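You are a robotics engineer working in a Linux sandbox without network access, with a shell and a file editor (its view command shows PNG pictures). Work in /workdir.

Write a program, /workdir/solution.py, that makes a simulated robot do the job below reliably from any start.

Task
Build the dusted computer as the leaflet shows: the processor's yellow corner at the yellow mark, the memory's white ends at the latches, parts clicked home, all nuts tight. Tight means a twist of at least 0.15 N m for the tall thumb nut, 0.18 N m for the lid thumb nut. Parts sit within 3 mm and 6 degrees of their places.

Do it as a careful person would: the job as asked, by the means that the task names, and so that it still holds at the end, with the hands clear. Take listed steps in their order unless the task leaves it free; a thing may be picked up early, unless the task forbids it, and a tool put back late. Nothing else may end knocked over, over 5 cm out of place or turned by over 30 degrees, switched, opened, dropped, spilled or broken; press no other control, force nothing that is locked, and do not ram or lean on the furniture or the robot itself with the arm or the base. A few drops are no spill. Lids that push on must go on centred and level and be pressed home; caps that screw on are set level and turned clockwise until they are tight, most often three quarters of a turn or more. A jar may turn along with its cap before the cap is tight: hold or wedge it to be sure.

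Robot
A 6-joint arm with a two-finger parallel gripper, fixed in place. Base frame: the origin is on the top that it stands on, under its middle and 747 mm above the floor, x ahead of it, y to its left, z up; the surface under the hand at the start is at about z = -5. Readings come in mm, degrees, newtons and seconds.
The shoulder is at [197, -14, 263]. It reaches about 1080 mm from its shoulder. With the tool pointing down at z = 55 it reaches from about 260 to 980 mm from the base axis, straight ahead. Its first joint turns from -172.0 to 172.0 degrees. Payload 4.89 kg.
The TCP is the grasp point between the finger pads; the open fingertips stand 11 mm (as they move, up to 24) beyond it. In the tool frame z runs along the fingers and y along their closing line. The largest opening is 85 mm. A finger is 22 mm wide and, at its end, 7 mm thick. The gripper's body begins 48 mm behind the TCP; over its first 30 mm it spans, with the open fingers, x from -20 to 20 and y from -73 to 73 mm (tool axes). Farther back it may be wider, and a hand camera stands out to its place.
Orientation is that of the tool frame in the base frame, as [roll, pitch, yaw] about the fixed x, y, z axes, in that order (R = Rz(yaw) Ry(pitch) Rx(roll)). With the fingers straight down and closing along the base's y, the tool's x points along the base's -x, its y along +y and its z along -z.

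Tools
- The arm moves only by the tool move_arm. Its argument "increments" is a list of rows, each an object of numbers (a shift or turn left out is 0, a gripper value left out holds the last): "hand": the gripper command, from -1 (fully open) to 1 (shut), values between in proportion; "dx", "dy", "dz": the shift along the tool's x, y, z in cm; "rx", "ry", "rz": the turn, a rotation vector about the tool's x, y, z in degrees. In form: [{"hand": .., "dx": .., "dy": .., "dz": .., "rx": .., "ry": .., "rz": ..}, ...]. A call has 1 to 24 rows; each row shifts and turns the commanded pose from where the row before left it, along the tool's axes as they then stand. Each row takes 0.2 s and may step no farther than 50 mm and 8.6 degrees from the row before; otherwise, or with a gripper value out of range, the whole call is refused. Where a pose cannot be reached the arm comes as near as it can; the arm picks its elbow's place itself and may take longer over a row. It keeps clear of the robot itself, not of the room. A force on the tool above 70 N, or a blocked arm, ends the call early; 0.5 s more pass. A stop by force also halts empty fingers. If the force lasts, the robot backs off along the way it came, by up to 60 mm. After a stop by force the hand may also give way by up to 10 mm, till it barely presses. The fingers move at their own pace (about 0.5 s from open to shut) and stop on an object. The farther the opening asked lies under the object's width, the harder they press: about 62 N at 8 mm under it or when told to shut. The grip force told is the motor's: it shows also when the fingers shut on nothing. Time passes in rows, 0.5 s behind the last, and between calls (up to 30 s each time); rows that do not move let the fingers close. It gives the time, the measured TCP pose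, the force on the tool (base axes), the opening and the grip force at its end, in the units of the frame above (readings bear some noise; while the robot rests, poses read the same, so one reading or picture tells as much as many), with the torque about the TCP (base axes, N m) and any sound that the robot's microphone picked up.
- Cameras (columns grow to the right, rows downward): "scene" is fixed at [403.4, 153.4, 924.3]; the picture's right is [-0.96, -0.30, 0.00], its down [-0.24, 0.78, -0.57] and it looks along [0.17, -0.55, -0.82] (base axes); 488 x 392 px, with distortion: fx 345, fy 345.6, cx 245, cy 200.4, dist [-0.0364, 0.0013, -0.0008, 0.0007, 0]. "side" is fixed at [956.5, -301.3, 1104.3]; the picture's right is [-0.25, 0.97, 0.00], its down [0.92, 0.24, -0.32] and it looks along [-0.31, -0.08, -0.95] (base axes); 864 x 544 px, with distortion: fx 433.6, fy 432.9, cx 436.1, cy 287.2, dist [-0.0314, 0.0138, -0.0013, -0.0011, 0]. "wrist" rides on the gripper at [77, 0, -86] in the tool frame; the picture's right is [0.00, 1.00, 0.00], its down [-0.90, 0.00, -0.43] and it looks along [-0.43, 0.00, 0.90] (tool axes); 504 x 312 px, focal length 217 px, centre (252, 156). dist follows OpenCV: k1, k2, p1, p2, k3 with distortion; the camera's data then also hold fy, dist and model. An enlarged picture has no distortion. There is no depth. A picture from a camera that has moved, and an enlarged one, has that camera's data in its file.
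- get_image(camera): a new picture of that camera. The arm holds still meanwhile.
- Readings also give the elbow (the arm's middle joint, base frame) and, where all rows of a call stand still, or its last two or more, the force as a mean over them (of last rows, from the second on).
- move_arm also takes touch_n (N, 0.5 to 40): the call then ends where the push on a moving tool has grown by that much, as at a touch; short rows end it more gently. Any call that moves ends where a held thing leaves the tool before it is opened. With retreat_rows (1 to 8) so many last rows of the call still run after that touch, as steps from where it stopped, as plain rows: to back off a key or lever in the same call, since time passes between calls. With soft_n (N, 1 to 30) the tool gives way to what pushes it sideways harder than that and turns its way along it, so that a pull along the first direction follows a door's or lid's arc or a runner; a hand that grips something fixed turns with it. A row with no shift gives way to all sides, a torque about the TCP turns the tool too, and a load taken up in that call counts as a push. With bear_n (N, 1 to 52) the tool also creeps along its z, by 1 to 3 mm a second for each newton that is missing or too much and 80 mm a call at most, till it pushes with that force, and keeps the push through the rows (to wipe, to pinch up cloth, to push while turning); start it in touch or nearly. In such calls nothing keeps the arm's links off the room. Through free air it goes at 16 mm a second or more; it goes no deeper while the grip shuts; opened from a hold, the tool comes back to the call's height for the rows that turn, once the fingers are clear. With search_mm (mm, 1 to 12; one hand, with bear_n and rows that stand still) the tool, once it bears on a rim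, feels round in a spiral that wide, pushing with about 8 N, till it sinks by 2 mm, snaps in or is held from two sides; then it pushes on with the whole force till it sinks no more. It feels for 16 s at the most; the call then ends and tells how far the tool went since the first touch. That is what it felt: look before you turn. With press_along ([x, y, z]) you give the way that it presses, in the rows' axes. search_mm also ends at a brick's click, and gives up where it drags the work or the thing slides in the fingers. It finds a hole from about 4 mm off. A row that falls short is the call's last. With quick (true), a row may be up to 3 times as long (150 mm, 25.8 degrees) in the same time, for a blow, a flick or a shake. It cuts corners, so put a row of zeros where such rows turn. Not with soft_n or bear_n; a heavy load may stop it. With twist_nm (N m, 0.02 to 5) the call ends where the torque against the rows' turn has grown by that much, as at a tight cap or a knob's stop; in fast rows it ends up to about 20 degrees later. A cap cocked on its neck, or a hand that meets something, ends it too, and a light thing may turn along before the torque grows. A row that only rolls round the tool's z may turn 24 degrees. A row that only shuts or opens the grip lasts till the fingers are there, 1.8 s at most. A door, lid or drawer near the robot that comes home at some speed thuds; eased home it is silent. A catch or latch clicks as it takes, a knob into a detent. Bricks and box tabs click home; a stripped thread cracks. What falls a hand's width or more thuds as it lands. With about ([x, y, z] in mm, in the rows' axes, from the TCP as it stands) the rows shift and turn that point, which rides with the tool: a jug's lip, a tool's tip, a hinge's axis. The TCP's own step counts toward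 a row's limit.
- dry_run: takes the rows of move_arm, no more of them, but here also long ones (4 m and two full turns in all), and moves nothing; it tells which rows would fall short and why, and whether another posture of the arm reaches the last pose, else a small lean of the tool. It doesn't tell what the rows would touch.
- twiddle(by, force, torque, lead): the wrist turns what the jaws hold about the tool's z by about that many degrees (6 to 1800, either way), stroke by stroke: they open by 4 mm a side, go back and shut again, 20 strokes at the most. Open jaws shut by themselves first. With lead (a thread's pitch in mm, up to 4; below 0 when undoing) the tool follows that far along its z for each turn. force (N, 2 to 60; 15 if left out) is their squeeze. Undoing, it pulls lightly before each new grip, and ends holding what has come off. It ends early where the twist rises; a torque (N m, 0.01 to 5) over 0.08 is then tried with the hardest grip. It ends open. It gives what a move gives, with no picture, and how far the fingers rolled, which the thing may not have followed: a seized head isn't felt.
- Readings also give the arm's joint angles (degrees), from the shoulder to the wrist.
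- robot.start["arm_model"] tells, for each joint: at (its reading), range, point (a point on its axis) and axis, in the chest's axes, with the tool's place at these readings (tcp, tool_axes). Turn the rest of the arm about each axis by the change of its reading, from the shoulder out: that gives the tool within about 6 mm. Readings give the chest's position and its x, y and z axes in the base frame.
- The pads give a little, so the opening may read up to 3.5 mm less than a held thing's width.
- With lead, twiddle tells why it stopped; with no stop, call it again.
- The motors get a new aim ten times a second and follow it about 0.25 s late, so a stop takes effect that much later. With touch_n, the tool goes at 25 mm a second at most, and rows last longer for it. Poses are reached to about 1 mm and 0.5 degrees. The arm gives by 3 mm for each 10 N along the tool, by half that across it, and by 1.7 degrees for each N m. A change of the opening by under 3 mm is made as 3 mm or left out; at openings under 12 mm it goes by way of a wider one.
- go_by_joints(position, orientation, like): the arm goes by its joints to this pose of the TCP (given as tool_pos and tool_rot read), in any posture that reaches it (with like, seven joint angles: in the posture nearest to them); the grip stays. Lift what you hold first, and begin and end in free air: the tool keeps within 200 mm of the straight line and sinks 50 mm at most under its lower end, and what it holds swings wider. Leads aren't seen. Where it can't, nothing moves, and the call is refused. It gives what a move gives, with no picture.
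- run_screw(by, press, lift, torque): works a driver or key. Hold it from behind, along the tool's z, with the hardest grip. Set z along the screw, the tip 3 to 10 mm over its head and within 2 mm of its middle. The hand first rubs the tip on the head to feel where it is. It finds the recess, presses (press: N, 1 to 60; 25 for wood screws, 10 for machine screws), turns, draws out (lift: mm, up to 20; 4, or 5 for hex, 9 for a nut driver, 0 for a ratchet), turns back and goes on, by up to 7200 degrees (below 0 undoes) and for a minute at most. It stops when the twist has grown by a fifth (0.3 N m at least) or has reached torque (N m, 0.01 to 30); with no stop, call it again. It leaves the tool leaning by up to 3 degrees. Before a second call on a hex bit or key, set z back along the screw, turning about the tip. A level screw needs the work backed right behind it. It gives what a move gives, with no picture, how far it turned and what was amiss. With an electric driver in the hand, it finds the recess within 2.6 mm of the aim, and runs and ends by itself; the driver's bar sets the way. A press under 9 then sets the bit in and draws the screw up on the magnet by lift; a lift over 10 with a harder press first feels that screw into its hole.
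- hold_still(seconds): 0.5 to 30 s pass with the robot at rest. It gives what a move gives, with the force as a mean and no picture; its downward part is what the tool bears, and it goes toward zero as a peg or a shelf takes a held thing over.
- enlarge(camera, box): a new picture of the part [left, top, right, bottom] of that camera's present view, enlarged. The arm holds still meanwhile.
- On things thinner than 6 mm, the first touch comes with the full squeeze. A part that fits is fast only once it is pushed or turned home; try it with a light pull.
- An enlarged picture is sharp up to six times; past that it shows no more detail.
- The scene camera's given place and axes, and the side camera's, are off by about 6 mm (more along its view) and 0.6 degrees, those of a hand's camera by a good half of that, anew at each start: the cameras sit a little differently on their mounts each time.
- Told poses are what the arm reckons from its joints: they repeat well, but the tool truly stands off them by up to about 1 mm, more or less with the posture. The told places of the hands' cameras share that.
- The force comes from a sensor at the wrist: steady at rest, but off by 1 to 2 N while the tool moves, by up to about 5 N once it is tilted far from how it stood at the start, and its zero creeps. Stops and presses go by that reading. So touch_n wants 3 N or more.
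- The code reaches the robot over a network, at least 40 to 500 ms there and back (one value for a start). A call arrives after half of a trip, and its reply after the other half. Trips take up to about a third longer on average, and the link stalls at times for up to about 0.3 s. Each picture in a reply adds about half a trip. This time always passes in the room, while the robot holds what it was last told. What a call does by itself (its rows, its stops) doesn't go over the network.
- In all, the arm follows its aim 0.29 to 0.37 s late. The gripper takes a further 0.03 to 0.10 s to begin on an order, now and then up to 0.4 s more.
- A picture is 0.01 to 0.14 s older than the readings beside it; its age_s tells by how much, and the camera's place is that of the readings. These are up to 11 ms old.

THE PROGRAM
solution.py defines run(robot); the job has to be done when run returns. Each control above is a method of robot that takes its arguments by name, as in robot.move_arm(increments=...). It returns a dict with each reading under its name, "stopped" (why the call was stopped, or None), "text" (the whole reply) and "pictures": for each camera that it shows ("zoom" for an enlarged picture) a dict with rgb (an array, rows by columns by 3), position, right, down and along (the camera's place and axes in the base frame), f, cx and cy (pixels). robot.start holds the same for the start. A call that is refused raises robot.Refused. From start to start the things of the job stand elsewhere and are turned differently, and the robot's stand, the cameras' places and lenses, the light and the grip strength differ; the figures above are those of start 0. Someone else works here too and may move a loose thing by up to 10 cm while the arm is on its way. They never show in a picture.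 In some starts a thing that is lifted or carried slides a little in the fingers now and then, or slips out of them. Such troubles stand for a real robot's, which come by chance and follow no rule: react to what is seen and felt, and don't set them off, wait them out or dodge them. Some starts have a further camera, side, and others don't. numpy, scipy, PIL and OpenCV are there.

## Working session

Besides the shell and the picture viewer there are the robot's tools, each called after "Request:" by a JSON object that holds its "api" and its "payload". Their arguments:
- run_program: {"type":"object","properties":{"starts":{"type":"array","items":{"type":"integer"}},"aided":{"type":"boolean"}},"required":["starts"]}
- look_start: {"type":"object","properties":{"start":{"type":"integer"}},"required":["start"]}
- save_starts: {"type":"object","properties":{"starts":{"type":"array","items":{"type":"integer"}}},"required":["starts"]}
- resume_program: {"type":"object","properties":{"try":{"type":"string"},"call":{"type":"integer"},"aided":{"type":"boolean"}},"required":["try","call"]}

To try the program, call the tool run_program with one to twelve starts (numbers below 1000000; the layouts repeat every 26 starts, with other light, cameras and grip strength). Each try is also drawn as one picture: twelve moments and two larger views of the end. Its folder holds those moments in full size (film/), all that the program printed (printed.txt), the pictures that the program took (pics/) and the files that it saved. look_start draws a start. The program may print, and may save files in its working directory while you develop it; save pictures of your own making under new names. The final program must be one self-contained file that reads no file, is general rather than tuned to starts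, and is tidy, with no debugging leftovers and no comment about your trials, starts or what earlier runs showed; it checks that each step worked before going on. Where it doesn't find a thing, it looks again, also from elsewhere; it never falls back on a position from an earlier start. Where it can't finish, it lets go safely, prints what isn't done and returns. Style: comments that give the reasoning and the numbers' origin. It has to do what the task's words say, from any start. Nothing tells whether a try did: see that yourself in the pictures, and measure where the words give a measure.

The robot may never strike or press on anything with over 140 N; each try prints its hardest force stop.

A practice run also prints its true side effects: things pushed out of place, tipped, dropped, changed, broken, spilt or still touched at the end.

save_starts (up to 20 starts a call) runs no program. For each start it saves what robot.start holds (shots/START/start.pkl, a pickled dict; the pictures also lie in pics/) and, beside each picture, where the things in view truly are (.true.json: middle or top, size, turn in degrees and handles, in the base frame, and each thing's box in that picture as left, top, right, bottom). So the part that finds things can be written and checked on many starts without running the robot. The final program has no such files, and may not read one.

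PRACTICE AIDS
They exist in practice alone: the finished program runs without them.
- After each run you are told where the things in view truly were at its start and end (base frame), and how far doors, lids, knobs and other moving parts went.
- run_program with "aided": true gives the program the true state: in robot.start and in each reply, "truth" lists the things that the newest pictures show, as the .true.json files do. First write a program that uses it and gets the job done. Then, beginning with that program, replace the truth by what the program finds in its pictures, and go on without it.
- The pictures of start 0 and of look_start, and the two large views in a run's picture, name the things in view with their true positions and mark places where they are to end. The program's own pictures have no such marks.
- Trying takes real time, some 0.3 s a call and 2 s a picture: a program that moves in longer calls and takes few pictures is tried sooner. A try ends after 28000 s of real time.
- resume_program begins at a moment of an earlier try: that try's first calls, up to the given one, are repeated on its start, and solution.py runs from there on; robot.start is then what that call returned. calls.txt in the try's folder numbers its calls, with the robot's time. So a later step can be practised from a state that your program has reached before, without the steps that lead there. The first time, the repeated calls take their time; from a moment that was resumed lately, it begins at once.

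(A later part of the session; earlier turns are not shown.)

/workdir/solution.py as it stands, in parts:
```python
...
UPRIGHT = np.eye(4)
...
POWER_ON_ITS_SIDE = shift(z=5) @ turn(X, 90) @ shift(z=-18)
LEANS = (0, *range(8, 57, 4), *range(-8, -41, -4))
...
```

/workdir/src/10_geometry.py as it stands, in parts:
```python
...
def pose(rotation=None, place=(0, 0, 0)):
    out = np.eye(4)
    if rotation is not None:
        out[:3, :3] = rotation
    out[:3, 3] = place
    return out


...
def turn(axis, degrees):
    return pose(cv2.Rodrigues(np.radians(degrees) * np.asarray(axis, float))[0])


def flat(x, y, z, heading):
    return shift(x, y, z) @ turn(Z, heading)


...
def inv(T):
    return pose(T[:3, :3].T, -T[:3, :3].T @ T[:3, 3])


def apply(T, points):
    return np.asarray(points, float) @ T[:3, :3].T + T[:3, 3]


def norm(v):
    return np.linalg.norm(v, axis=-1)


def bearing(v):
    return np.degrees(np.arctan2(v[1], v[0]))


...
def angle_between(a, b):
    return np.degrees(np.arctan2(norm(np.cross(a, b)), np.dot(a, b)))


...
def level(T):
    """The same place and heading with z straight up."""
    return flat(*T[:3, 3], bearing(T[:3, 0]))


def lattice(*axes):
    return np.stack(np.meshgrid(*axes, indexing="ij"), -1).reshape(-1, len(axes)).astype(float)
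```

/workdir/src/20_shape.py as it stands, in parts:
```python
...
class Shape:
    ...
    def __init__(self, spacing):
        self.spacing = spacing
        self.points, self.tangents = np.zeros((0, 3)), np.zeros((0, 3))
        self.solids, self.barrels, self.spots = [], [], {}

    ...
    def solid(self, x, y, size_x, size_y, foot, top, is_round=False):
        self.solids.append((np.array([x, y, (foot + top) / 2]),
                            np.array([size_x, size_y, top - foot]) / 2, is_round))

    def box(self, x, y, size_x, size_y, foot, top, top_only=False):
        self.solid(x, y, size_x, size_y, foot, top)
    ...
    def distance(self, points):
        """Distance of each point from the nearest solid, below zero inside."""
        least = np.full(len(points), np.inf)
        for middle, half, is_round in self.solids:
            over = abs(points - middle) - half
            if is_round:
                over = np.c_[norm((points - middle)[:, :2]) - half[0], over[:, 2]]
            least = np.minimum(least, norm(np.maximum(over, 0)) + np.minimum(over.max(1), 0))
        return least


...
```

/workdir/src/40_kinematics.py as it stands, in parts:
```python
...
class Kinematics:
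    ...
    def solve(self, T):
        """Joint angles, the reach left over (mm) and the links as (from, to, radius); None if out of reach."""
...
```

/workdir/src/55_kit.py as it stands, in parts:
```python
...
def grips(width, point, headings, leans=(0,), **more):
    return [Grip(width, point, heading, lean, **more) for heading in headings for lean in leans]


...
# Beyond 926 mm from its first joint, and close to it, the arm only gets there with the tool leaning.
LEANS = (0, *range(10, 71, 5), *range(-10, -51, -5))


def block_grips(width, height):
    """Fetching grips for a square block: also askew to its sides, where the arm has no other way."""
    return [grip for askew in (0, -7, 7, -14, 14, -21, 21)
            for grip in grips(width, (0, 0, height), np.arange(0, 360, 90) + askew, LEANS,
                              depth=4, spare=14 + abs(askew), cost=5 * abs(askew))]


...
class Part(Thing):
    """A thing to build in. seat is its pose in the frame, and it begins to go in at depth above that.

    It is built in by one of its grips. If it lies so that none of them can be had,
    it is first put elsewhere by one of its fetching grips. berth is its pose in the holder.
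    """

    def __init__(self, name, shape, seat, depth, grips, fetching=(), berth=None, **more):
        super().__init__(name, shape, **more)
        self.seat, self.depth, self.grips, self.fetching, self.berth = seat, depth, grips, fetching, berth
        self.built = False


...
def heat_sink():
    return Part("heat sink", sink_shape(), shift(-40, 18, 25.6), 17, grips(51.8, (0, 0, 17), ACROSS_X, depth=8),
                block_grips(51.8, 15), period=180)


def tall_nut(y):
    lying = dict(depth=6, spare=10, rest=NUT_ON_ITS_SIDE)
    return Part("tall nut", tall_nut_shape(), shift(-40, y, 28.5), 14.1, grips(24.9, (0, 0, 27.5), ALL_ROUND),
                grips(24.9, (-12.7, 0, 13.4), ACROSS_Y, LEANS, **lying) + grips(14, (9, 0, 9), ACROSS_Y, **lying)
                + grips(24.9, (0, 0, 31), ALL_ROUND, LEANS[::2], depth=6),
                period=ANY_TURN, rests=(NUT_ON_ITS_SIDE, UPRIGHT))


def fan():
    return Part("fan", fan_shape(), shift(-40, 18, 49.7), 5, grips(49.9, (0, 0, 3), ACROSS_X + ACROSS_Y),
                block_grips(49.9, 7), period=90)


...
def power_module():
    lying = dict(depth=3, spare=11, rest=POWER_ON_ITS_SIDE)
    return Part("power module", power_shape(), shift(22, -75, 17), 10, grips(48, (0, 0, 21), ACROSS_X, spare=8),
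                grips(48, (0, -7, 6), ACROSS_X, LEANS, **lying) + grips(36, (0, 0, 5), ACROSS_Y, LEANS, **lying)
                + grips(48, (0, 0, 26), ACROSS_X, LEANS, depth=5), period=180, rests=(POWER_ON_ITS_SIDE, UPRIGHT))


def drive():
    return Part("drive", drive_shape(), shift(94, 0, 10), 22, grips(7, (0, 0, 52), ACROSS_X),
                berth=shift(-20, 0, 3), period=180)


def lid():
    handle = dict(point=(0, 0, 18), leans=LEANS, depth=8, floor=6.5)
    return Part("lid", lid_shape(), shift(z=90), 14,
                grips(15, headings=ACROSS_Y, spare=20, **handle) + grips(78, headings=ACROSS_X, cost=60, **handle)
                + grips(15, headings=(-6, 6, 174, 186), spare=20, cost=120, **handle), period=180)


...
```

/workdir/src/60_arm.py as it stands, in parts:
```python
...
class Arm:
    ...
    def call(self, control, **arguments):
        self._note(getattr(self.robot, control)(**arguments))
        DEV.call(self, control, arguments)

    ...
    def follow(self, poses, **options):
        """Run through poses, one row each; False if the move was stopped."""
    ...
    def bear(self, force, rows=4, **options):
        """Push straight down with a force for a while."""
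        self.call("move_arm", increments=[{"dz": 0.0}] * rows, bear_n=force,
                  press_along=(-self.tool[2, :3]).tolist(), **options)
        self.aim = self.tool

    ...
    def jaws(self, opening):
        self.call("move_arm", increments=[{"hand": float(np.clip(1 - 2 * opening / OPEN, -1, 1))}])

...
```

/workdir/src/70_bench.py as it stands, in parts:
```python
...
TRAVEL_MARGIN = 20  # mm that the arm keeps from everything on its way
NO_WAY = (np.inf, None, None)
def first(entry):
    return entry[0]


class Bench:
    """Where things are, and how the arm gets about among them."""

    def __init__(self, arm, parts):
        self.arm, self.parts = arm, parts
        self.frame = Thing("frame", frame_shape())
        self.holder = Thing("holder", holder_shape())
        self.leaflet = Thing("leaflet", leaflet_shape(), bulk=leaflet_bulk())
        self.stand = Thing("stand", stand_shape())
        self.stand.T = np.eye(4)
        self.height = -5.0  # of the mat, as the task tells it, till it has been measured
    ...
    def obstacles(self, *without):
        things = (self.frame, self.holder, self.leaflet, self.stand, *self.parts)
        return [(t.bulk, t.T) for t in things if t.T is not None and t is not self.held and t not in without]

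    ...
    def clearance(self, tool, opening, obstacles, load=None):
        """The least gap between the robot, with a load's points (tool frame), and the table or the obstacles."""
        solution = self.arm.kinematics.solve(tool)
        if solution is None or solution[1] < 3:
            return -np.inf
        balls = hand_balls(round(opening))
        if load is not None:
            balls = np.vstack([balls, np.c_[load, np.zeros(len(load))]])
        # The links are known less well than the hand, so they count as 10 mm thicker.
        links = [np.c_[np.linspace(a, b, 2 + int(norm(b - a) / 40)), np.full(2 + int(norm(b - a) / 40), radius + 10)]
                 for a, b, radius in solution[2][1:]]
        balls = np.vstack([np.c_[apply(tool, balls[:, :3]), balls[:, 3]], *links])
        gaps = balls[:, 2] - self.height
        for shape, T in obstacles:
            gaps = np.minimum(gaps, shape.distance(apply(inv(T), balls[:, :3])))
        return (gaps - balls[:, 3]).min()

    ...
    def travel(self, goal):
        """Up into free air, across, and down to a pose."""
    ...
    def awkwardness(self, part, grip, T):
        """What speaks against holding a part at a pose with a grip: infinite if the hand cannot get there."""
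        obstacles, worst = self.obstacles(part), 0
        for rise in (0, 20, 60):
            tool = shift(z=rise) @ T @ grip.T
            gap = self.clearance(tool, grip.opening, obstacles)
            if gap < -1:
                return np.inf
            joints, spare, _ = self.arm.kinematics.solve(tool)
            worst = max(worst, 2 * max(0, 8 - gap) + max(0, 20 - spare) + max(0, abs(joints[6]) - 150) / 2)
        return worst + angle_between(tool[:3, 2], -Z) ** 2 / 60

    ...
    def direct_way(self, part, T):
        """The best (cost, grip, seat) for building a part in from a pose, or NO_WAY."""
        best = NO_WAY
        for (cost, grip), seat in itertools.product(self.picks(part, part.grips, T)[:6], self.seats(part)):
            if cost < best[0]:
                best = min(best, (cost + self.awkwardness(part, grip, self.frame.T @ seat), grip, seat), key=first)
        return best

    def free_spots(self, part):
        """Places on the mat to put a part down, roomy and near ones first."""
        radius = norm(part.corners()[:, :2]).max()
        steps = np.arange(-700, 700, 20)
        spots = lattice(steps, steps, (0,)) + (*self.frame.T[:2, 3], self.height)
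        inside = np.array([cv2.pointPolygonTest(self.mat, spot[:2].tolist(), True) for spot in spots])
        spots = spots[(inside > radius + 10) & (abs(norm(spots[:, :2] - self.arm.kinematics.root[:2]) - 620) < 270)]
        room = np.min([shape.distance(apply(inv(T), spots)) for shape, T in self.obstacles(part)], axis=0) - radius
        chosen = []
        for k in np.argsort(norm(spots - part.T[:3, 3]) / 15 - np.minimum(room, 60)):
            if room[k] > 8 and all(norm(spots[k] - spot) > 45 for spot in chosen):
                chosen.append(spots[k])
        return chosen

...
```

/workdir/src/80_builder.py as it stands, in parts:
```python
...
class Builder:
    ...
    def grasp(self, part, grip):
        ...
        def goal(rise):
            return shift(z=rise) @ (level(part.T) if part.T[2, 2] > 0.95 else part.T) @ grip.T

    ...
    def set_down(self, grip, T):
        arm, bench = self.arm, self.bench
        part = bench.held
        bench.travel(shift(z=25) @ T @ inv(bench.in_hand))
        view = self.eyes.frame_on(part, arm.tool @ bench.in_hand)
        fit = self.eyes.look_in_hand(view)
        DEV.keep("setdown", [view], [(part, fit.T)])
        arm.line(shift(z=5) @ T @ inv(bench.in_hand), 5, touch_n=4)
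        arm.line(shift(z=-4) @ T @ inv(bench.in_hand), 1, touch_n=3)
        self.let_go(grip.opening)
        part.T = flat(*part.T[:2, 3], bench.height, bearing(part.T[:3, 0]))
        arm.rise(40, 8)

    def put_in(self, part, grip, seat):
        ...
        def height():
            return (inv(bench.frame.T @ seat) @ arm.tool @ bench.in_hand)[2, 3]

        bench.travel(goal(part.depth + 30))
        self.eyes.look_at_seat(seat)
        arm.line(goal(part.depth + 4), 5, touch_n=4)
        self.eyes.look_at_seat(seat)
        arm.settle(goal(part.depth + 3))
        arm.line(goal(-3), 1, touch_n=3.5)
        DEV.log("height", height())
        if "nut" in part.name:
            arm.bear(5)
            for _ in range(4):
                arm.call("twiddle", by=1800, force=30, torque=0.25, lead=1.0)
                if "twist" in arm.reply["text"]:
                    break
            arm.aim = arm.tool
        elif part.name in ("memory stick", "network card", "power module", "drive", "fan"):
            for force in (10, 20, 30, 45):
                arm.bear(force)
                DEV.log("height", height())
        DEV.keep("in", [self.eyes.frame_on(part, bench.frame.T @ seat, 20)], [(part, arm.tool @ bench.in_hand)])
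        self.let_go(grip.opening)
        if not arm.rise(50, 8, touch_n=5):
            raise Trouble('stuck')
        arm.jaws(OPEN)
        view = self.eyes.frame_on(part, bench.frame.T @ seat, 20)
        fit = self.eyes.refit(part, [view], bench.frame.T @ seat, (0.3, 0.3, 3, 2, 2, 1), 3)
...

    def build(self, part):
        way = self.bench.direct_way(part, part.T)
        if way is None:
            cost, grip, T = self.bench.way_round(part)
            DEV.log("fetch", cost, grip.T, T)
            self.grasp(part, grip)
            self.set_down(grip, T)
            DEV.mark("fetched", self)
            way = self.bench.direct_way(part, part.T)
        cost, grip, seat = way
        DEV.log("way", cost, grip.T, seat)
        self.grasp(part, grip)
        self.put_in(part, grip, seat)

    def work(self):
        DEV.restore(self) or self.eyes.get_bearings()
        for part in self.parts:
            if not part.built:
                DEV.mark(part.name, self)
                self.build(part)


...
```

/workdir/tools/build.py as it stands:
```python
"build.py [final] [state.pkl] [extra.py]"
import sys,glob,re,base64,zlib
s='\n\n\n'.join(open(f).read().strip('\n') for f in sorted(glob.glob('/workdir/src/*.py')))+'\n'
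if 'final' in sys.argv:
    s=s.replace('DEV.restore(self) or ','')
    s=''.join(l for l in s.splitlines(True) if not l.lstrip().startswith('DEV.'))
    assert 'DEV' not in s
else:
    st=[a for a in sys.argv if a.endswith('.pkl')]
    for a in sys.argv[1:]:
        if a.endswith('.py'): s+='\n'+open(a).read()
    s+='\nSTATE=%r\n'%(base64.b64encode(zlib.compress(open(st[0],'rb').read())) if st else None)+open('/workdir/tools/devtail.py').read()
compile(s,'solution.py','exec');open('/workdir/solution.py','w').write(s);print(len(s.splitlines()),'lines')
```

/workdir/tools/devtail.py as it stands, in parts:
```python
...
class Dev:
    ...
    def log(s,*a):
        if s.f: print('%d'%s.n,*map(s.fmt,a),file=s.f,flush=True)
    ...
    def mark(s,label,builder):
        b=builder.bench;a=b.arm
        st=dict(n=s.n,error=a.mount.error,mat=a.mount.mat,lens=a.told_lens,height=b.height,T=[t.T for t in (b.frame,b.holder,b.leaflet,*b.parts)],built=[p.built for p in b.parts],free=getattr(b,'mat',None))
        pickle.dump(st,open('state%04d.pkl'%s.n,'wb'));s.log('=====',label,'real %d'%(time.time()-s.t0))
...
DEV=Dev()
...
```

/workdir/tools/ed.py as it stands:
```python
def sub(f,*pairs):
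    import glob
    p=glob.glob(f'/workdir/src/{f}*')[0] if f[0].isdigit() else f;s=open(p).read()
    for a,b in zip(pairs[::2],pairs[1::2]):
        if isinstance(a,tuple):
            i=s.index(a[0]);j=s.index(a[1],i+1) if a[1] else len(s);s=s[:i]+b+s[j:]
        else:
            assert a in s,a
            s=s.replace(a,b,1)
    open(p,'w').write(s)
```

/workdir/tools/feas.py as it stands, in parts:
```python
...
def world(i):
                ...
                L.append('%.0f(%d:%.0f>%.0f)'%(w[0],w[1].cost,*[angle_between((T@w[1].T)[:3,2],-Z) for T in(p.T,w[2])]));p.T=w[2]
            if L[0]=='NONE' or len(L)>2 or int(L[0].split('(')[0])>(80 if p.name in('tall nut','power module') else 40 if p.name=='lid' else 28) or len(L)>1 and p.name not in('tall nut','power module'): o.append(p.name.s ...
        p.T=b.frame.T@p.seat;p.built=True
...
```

```bash
cd /workdir && python3 - <<'E'
exec(open('/workdir/tools/ed.py').read())
sub('55',"it is first put elsewhere by one of its fetching grips. berth is its pose in the holder.","it is first stood upright on a free spot by a fetching grip, and if there is no room for\n    that either, moved as it lies by a shifting grip. berth is its pose in the holder.",
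"fetching=(), berth=None, **more","fetching=(), shifting=(), berth=None, **more",
"        self.seat, self.depth, self.grips, self.fetching, self.berth = seat, depth, grips, fetching, berth\n","        self.seat, self.depth, self.berth = seat, depth, berth\n        self.grips, self.fetching, self.shifting = grips, fetching, shifting\n",
("                grips(24.9, (-12.7","                period=ANY"),'''                righting(grips(24.9, (-12.7, 0, 13.4), ACROSS_Y, LEANS, **lying))
                + grips(24.9, (0, 0, 31), ALL_ROUND, LEANS[::2], depth=6),
                grips(24.9, (-12.7, 0, 13.4), ACROSS_Y, LEANS, **lying) + grips(14, (9, 0, 9), ACROSS_Y, cost=10, **lying),
''',("                grips(48, (0, -7","\n\n\ndef drive"),'''                righting(grips(48, (0, -7, 6), ACROSS_X, LEANS, **lying)) + grips(48, (0, 0, 26), ACROSS_X, LEANS, depth=5),
                grips(48, (0, -7, 6), ACROSS_X, LEANS, **lying) + grips(36, (0, 0, 5), ACROSS_Y, LEANS, **lying),
                period=180, rests=(POWER_ON_ITS_SIDE, UPRIGHT))''',
"\n\ndef block_grips",'''

def righting(choice):
    """Those grips on a lying part with which the tool still points downward when the part stands."""
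    return [grip for grip in choice if angle_between(grip.T[:3, 2], -Z) < 66]


def block_grips''',"ACROSS_X, depth=8),","ACROSS_X, FORWARD, depth=6),","grips(49.9, (0, 0, 3), ACROSS_X + ACROSS_Y)","grips(49.9, (0, 0, 7), ACROSS_X + ACROSS_Y, FORWARD, depth=4)",
"LEANS = (0, *range(10, 71, 5), *range(-10, -51, -5))","FORWARD = (0, *range(10, 71, 5))\nLEANS = (*FORWARD, *range(-10, -51, -5))",
"leans=LEANS, depth=8, floor","leans=LEANS, floor","ACROSS_Y, spare=20,","ACROSS_Y, depth=8, spare=20,","174, 186), spare","174, 186), depth=8, spare")
sub('70',('    def free_spots',None),'''    def room(self, part, points):
        """How far each point is from other things and from the mat's rim."""
        return np.min([[cv2.pointPolygonTest(self.mat, point[:2].tolist(), True) for point in points],
                       *(shape.distance(apply(inv(T), points)) for shape, T in self.obstacles(part))], axis=0)

    def free_spots(self, part):
        """Places on the mat in easy reach, roomy ones near the part first."""
        spots = lattice(*[np.arange(-600, 600, 20)] * 2, (0,)) + (*self.frame.T[:2, 3], self.height)
        spots = spots[abs(norm(spots[:, :2] - self.arm.kinematics.root[:2]) - 620) < 280]
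        room, chosen = self.room(part, spots), []
        for k in np.argsort(norm(spots - part.T[:3, 3]) / 15 - np.minimum(room, 75)):
            if room[k] > 25 and len(chosen) < 12 and all(norm(spots[k] - spot) > 50 for spot in chosen):
                chosen.append(spots[k])
        return chosen

    def way_round(self, part):
        """The best (cost, grip, pose) for putting a part down where it can be taken better, or NO_WAY."""
        spots = self.free_spots(part)
        for choice, rest in ((part.fetching, UPRIGHT), (part.shifting, part.rest)):
            picks = self.picks(part, choice, part.lie)
            picks.sort(key=lambda pick: pick[0] + leaning_cost(rest @ pick[1].T))
            ways = []
            for rank, spot in enumerate(spots):
                for T in (flat(*spot, heading) @ rest for heading in range(0, 360, 30)):
                    if self.room(part, apply(T, part.shape.points[::9])).min() > 8:
                        ways += [(cost + 2 * rank + self.awkwardness(part, grip, T), grip, T) for cost, grip in picks[:3]]
                ways = [way for way in ways if way[0] < np.inf]
                if rank >= 2 and len(ways) > 12:
                    break
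            for cost, grip, T in sorted(ways, key=first):
                if self.direct_way(part, T) is not NO_WAY if rest is UPRIGHT else self.picks(part, part.fetching, T):
                    return cost, grip, T
        return NO_WAY
''',"worst + angle_between(tool[:3, 2], -Z) ** 2 / 60","worst + leaning_cost(tool)","\n\nclass Bench",'''

def leaning_cost(tool):
    return angle_between(tool[:3, 2], -Z) ** 2 / 60


class Bench''',
'''            gaps = np.minimum(gaps, shape.distance(apply(inv(T), balls[:, :3])))
''','''            local = apply(inv(T), balls[:, :3])
            if (norm(local) - balls[:, 3]).min() < shape.extent + 2 * TRAVEL_MARGIN:
                gaps = np.minimum(gaps, shape.distance(local))
''')
sub('20',"        self.spacing = spacing\n","        self.spacing, self.extent = spacing, 0.0\n","/ 2, is_round))\n","/ 2, is_round))\n        self.extent = max(self.extent, norm([abs(x) + size_x / 2, abs(y) + size_y / 2, top]))\n",
("        least = np.full","\n\nCORNERS"),'''        middle, half, is_round = map(np.array, zip(*self.solids))
        offset = points[:, None] - middle
        over = abs(offset) - half
        over[:, is_round, 0] = norm(offset[:, is_round, :2]) - half[is_round, 0]
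        over[:, is_round, 1] = -np.inf
        return (norm(np.maximum(over, 0)) + np.minimum(over.max(2), 0)).min(1)
''')
sub('/workdir/tools/feas.py',"else 40 if p.name=='lid' else 28","else 60")
E
python3 tools/feas.py; cat > /tmp/a.py <<'E'
__name__='x';exec(open('/workdir/tools/feas.py').read())
for i in (1,2):
  b=world(i);p=b.parts[10]
  for c,g in b.picks(p,p.grips,p.lie)[:6]: print(i,int(c),g.width,int(angle_between(g.T[:3,2],-Z)),b.arm.kinematics.solve(p.T@g.T)[:2])
E
python3 /tmp/a.py
```

```text
0 3s 
1 4s power 8(0:0>0) 97(0:25>65) 5; lid 141
2 4s heat 26(0:25>25) 0; power 101(0:25>65) 6; lid 111
3 4s heat 10(0:15>15) 0
4 4s lid 61
5 4s 
6 6s power 54(0:30>30) 11(0:0>0) 11(0:0>0) 11(0:0>0)
7 4s heat NONE; lid 65
8 3s power 88(0:25>65) 6
9 3s 
10 4s lid 19(0:10>10) 9
11 4s heat 21(0:20>20) 3
12 3s 
13 5s heat 8(0:15>15) 0; tall 0(0:0>0) 60(0:30>48) 0; tall 88(0:15>63) 0; power 10(0:0>0) 78(0:35>55) 6
14 4s heat 50(0:35>35) 0; lid 68
15 3s heat 44(0:35>35) 0
16 3s 
17 4s heat 56(0:35>35) 0; lid 40(0:25>25) 9
18 3s 
19 3s 
20 4s 
21 3s 
22 4s 
23 3s 
24 3s 
25 4s fan 174(105:40>40) 5
1 107 78 45 (array([-25.49,  92.55,   0.  ,  14.1 , 141.2 ,  59.15, -36.68]), np.float64(6.166564785941887))
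1 107 78 45 (array([-25.49,  92.55,   0.  ,  14.1 , 141.2 ,  59.15, 143.32]), np.float64(6.166564785941887))
1 112 78 50 (array([-26.21,  92.64,   0.  ,  17.41, 149.04,  55.8 , 145.23]), np.float64(9.39473888951784))
1 117 78 50 (array([-26.21,  92.64,   0.  ,  17.41, 149.04,  55.8 , -34.77]), np.float64(9.39473888951784))
2 90 78 35 (array([-21.89,  88.24,   0.  ,  17.49, 137.94,  75.49, -21.68]), np.float64(9.477215919492778))
2 95 78 35 (array([-21.89,  88.24,   0.  ,  17.49, 137.94,  75.49, 158.32]), np.float64(9.477215919492778))
2 96 78 40 (array([-22.4 ,  86.26,   0.  ,  24.88, 148.06,  73.39, -20.82]), np.float64(19.142485497313373))
2 101 78 40 (array([-22.4 ,  86.26,   0.  ,  24.88, 148.06,  73.39, 159.18]), np.float64(19.14248549731326))
```

```bash
cd /workdir && python3 - <<'E'
exec(open('/workdir/tools/ed.py').read())
sub('80',"(level(part.T) if part.T[2, 2] > 0.95 else part.T)","part.lie",
('        if "nut" in part.name','        elif part.name'),'''        if "nut" in part.name:
            lead = 0.7 if part.name == "tall nut" else 1.0
            arm.bear(4)
            if part is self.parts[2]:
                while height() > 0.6:
                    arm.call("twiddle", by=min(1000, 360 * (height() - 0.3) / lead), force=30, torque=0.07, lead=lead)
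            else:
                self.tighten(lead, grip.opening)
            arm.aim = arm.tool
''',('    def build','    def work'),'''    def tighten(self, lead, opening):
        arm = self.arm
        for _ in range(5):
            arm.call("twiddle", by=1000, force=30, torque=0.2, lead=lead)
            if arm.stopped:
                break
        arm.aim = arm.tool
        DEV.log("torque", arm.reply["ft_torque"])
        arm.jaws(0)
        DEV.log("torque", arm.reply["ft_torque"])
        for _ in range(12):
            arm.follow([arm.aim @ turn(Z, 1.5)])
            DEV.log("torque", arm.reply["ft_torque"])
            if abs(arm.reply["ft_torque"][2]) > 0.3:
                break
        arm.jaws(opening)

    def build(self, part):
        while (way := self.bench.direct_way(part, part.lie)) is NO_WAY:
            cost, grip, T = self.bench.way_round(part)
            DEV.log("fetch", cost, grip.T, T)
            self.grasp(part, grip)
            self.set_down(grip, T)
            DEV.mark("fetched", self)
        cost, grip, seat = way
        DEV.log("way", cost, grip.T, seat)
        self.grasp(part, grip)
        self.put_in(part, grip, seat)
        if part is self.parts[3]:
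            for nut in self.parts[2:4]:
                self.arm.jaws(grip.opening)
                self.bench.travel(self.bench.frame.T @ nut.seat @ pose(seat[:3, :3]) @ grip.T)
                self.tighten(0.7, grip.opening)

''',"part.T = flat(*part.T[:2, 3], bench.height, bearing(part.T[:3, 0]))","part.T = part.lie")
E
python3 tools/build.py runs/012_start0/state0191.pkl
```

```text
1600 lines
```

Request:
{"api": "resume_program", "payload": {"try": "012_start0", "call": 191, "aided": true}}

```text
start 0: the program ran to its end; ended at 892 s after 294 calls; force stops 0; side effects: none; picture: runs/013_start0/film.png
truly, at the start (base frame, mm): computer frame middle [602.0, -449.0, 47.0], turned 127.0 degrees; processor middle [290.0, -174.0, 22.0], turned 133.0 degrees; heat sink middle [782.0, -345.0, 10.0], turned -52.0 degrees; window lid middle [843.0, -692.0, 9.0], turned 127.0 degrees; tall thumb nut middle [547.0, -182.0, 6.0], turned -175.0 degrees; tall thumb nut middle [598.0, -137.0, 6.0], turned 117.0 degrees; cooling fan middle [913.0, -514.0, 2.0], turned -162.0 degrees; memory stick middle [451.0, -289.0, 15.0], turned 133.0 degrees; memory stick middle [424.0, -259.0, 15.0], turned 133.0 degrees; network card middle [359.0, -190.0, 23.0], turned 43.0 degrees; power module middle [522.0, -114.0, 1.0], turned 109.0 degrees; solid state drive middle [394.0, -227.0, 33.0], turned 133.0 degrees; lid thumb nut middle [500.0, -36.0, 3.0], turned 118.0 degrees; lid thumb nut middle [450.0, -83.0, 3.0], turned -10.0 degrees; leaflet middle [374.0, -582.0, 128.0], turned 138.0 degrees; parts holder middle [380.0, -213.0, 8.0], turned 133.0 degrees
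truly, at the end (base frame, mm): computer frame middle [601.0, -448.0, 47.0], turned 127.0 degrees; processor middle [610.0, -491.0, 18.0], turned 127.0 degrees; heat sink middle [611.0, -490.0, 36.0], turned -54.0 degrees; window lid middle [843.0, -692.0, 9.0], turned 127.0 degrees; tall thumb nut middle [576.0, -517.0, 43.0], turned -111.0 degrees; tall thumb nut middle [646.0, -464.0, 42.0], turned -129.0 degrees; cooling fan middle [612.0, -490.0, 52.0], turned 127.0 degrees; memory stick middle [451.0, -289.0, 15.0], turned 133.0 degrees; memory stick middle [424.0, -259.0, 15.0], turned 133.0 degrees; network card middle [359.0, -190.0, 23.0], turned 43.0 degrees; power module middle [522.0, -114.0, 1.0], turned 109.0 degrees; solid state drive middle [394.0, -227.0, 33.0], turned 133.0 degrees; lid thumb nut middle [500.0, -36.0, 3.0], turned 118.0 degrees; lid thumb nut middle [450.0, -83.0, 3.0], turned -10.0 degrees; parts holder middle [380.0, -213.0, 8.0], turned 133.0 degrees; leaflet middle [374.0, -582.0, 128.0], turned 138.0 degrees
Traceback (most recent call last):
  File "solution.py", line 1598, in run
    try: _run(DEV.wrap(robot))
         ~~~~^^^^^^^^^^^^^^^^^
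  File "solution.py", line 1538, in run
    Builder(robot).work()
    ~~~~~~~~~~~~~~~~~~~^^
  File "solution.py", line 1534, in work
    self.build(part)
    ~~~~~~~~~~^^^^^^
  File "solution.py", line 1521, in build
    self.grasp(part, grip)
    ~~~~~~~~~~^^^^^^^^^^^^
  File "solution.py", line 1435, in grasp
    raise Trouble("lost")
<run_path>.Trouble: lost
```

```bash
cd /workdir && bash tools/lg '== tall' 2000 | grep -E 'height|twidd|====|torque|bear|rouble|rror' | head -150
```

```text
193 ===== tall nut real 83
223 ===== fetched real 106
266 height 3.86
267   . move_ 4 bear_n=4 press_along=[0 0.01 1.0] t287 <-39.7 -26.4 32.4|0.1 0 -120.2> F [-0.8 1.1 4.2] w 23.2 61.1
268   . twidd 0 by=1000 force=30 torque=0.07 lead=0.7 t355 <-39.8 -26.9 31.1|-0.2 -1.0 -169.5> F [-0.1 -0.3 0.2] w 35.2 0 fingers rolled: 950.0 strokes: 6
269   . twidd 0 by=1000 force=30 torque=0.07 lead=0.7 t419 <-40.0 -26.0 29.7|-0.6 -0.2 -169.6> F [0.3 0.4 0.5] w 35.2 0.1 fingers rolled: 900.0 strokes: 6
270   . twidd 0 by=445.42 force=30 torque=0.07 lead=0.7 t460 <-39.3 -26.3 28.2|-0.1 0.6 -75.0> F [0.2 0.4 0.4] w 35.2 0.1 fingers rolled: 445.0 strokes: 4
279 ===== tall nut real 264
308 ===== fetched real 287
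347 height 4.13
348   . move_ 4 bear_n=4 press_along=[0.01 0.01 1.0] t550 <-39.9 62.3 32.6|-0.1 0.1 -120.1> F [-0.9 1.5 4.2] w 24.8 61.8
349   . twidd 0 by=1000 force=30 torque=0.2 lead=0.7 t615 <-39.6 63.0 30.4|-0.1 -0.5 170.5> F [0.5 0.2 0.4] w 37.6 0 fingers rolled: 970.0 strokes: 6
350   . twidd 0 by=1000 force=30 torque=0.2 lead=0.7 t682 <-39.2 63.1 28.2|0 -0.6 170.8> F [0.5 0.2 0.5] w 37.2 0 fingers rolled: 900.0 strokes: 6
351   . twidd 0 by=1000 force=30 torque=0.2 lead=0.7 t704 <-38.4 62.4 28.3|-0.3 -0.9 -35.4> F [0.4 0 0.1] w 35.2 0 fingers rolled: 16.0 strokes: 2 stopped: the twist at the wrist rose to the torque asked for
351 torque [0.01 0.07 0]
352 torque [0 0.06 -0.03]
353 torque [0 0.04 0.08]
354 torque [0.02 0.04 0.09]
355 torque [0.03 0 0.1]
356 torque [-0.01 0 0.1]
357 torque [0.02 0.08 0.12]
358 torque [-0.02 0.06 0.09]
359 torque [0.02 0.05 0.11]
360 torque [0.03 0.03 0.09]
361 torque [-0.03 0.09 0.08]
362 torque [-0.07 0.05 0.09]
363 torque [-0.04 0.09 0.1]
364 torque [-0.02 0.09 0.07]
377   . twidd 0 by=1000 force=30 torque=0.2 lead=0.7 t747 <-39.6 -25.9 79.5|-179.8 0.2 -81.0> F [0.2 0.1 0.1] w 37.6 0 fingers rolled: 0 strokes: 2 stopped: the twist at the wrist rose to the torque asked for
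377 torque [-0.03 0.03 -0.01]
378 torque [0 0.05 -0.01]
379 torque [0.02 0.11 0.14]
380 torque [-0.02 0.02 0.1]
381 torque [-0.02 -0.02 0.06]
382 torque [-0.05 0.1 0]
383 torque [-0.04 0.02 -0.04]
384 torque [0.03 0.05 -0.15]
385 torque [0.04 0.06 -0.09]
386 torque [-0.04 0.04 0.13]
387 torque [0.01 0.05 0.16]
388 torque [-0.06 0.08 0.23]
389 torque [-0.03 0.05 0.24]
390 torque [0 0.06 0.22]
394   . twidd 0 by=1000 force=30 torque=0.2 lead=0.7 t781 <-39.0 62.2 80.4|179.7 0 -83.8> F [0.4 0 0.2] w 37.6 0.2 fingers rolled: 0 strokes: 2 stopped: the twist at the wrist rose to the torque asked for
394 torque [0 0.05 0.01]
395 torque [0.01 0.07 -0.01]
396 torque [-0.01 0.04 0.09]
397 torque [0 0.04 0.09]
398 torque [0.01 0.06 0.11]
399 torque [-0.01 0.05 0.07]
400 torque [-0.01 0 0.08]
401 torque [0.05 0.04 0.09]
402 torque [-0.04 -0.01 0.08]
403 torque [0.01 0.04 0.12]
404 torque [0.01 0.02 0.08]
405 torque [0.03 0.03 0.07]
406 torque [0 0.06 0.08]
407 torque [-0.02 0.04 0.08]
408 ===== fan real 506
448 height 5.01
449   . move_ 4 bear_n=10 press_along=[-0.5 0 0.87] t847 <-40.1 17.4 50.9|-0.2 0 -179.9> F [-0.3 2.3 10.9] w 50.0 61.9
449 height 1.16
450   . move_ 4 bear_n=20 press_along=[-0.5 0 0.87] t849 <-40.0 17.4 49.8|-0.5 0.1 179.9> F [-1.9 5.0 18.1] w 50.0 61.7 heard: snap
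450 height 0.11
451   . move_ 4 bear_n=30 press_along=[-0.51 0 0.86] t851 <-40.0 17.3 49.8|-0.5 0.1 179.9> F [-5.4 6.6 28.6] w 50.0 62.2
451 height 0.11
452   . move_ 4 bear_n=45 press_along=[-0.51 0 0.86] t852 <-40.0 17.3 49.8|-0.6 0.1 179.9> F [-11.1 10.4 44.2] w 50.0 61.6
452 height 0.12
464 ===== memory stick real 554
<run_path>.Trouble: lost
```

```bash
cd /workdir && wc -l src/*.py && cat src/80_builder.py
```

```text
   15 src/00_head.py
   78 src/10_geometry.py
  106 src/20_shape.py
  269 src/30_vision.py
   62 src/40_kinematics.py
  240 src/50_things.py
  149 src/55_kit.py
  128 src/60_arm.py
  163 src/70_bench.py
  183 src/75_eyes.py
  141 src/80_builder.py
 1534 total
# ----------------------------------------------------------------- builder

class Builder:
    """The steps of the job."""

    def __init__(self, robot):
        self.arm = Arm(robot)
        self.parts = [processor(), heat_sink(), tall_nut(-26), tall_nut(62), fan(), memory(18, -104), memory(44, -64),
                      network_card(), power_module(), drive(), lid(), lid_nut(1), lid_nut(-1)]
        self.bench = Bench(self.arm, self.parts)
        self.eyes = Eyes(self.bench)

    def grasp(self, part, grip):
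        arm, bench, views = self.arm, self.bench, []

        def goal(rise):
            return shift(z=rise) @ part.lie @ grip.T

        bench.travel(goal(70))
        arm.jaws(OPEN if grip.width < 20 else grip.opening)
        if not self.eyes.look_at(part, views):
            raise Trouble("not there")
        arm.jaws(grip.opening)
        arm.line(goal(22), 10, touch_n=6)
        if not self.eyes.look_at(part, views):
            raise Trouble("not there")
        arm.settle(goal(22), 0.5)
        if not arm.line(goal(0), 4, touch_n=5):
            raise Trouble("touched")
        arm.settle(goal(0), 0.6, 1)
        DEV.keep("before", [self.eyes.frame_on(part, part.T)], [(part, part.T)])
        arm.jaws(0)
        bench.held, bench.in_hand = part, inv(arm.tool) @ goal(0) @ inv(grip.T)
        view = self.eyes.frame_on(part, part.T)
        fit = self.eyes.look_in_hand(view)
        DEV.keep("gripped", [view], [(part, fit.T)])
        if not arm.rise(25, 5) or abs(arm.opening - grip.width + 1.5) > 3:
            raise Trouble("lost")

    def let_go(self, opening):
        arm, bench = self.arm, self.bench
        arm.ease()
        bench.held.T, bench.held = arm.tool @ bench.in_hand, None
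        arm.jaws(opening)

    def set_down(self, grip, T):
        arm, bench = self.arm, self.bench
        part = bench.held
        bench.travel(shift(z=25) @ T @ inv(bench.in_hand))
        view = self.eyes.frame_on(part, arm.tool @ bench.in_hand)
        fit = self.eyes.look_in_hand(view)
        DEV.keep("setdown", [view], [(part, fit.T)])
        arm.line(shift(z=5) @ T @ inv(bench.in_hand), 5, touch_n=4)
        arm.line(shift(z=-4) @ T @ inv(bench.in_hand), 1, touch_n=3)
        self.let_go(grip.opening)
        part.T = part.lie
        arm.rise(40, 8)

    def put_in(self, part, grip, seat):
        arm, bench = self.arm, self.bench

        def goal(rise):
            return shift(z=rise) @ bench.frame.T @ seat @ inv(bench.in_hand)

        def height():
            return (inv(bench.frame.T @ seat) @ arm.tool @ bench.in_hand)[2, 3]

        bench.travel(goal(part.depth + 30))
        self.eyes.look_at_seat(seat)
        arm.line(goal(part.depth + 4), 5, touch_n=4)
        self.eyes.look_at_seat(seat)
        arm.settle(goal(part.depth + 3))
        arm.line(goal(-3), 1, touch_n=3.5)
        DEV.log("height", height())
        if "nut" in part.name:
            lead = 0.7 if part.name == "tall nut" else 1.0
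            arm.bear(4)
            if part is self.parts[2]:
                while height() > 0.6:
                    arm.call("twiddle", by=min(1000, 360 * (height() - 0.3) / lead), force=30, torque=0.07, lead=lead)
            else:
                self.tighten(lead, grip.opening)
            arm.aim = arm.tool
        elif part.name in ("memory stick", "network card", "power module", "drive", "fan"):
            for force in (10, 20, 30, 45):
                arm.bear(force)
                DEV.log("height", height())
        DEV.keep("in", [self.eyes.frame_on(part, bench.frame.T @ seat, 20)], [(part, arm.tool @ bench.in_hand)])
        self.let_go(grip.opening)
        if not arm.rise(50, 8, touch_n=5):
            raise Trouble('stuck')
        arm.jaws(OPEN)
        view = self.eyes.frame_on(part, bench.frame.T @ seat, 20)
        fit = self.eyes.refit(part, [view], bench.frame.T @ seat, (0.3, 0.3, 3, 2, 2, 1), 3)
        DEV.keep("built", [view], [(part, fit.T)])
        part.T, part.built = bench.frame.T @ seat, True

    def tighten(self, lead, opening):
        arm = self.arm
        for _ in range(5):
            arm.call("twiddle", by=1000, force=30, torque=0.2, lead=lead)
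            if arm.stopped:
                break
        arm.aim = arm.tool
        DEV.log("torque", arm.reply["ft_torque"])
        arm.jaws(0)
        DEV.log("torque", arm.reply["ft_torque"])
        for _ in range(12):
            arm.follow([arm.aim @ turn(Z, 1.5)])
            DEV.log("torque", arm.reply["ft_torque"])
            if abs(arm.reply["ft_torque"][2]) > 0.3:
                break
        arm.jaws(opening)

    def build(self, part):
        while (way := self.bench.direct_way(part, part.lie)) is NO_WAY:
            cost, grip, T = self.bench.way_round(part)
            DEV.log("fetch", cost, grip.T, T)
            self.grasp(part, grip)
            self.set_down(grip, T)
            DEV.mark("fetched", self)
        cost, grip, seat = way
        DEV.log("way", cost, grip.T, seat)
        self.grasp(part, grip)
        self.put_in(part, grip, seat)
        if part is self.parts[3]:
            for nut in self.parts[2:4]:
                self.arm.jaws(grip.opening)
                self.bench.travel(self.bench.frame.T @ nut.seat @ pose(seat[:3, :3]) @ grip.T)
                self.tighten(0.7, grip.opening)

    def work(self):
        DEV.restore(self) or self.eyes.get_bearings()
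        for part in self.parts:
            if not part.built:
                DEV.mark(part.name, self)
                self.build(part)


def run(robot):
    Builder(robot).work()
```

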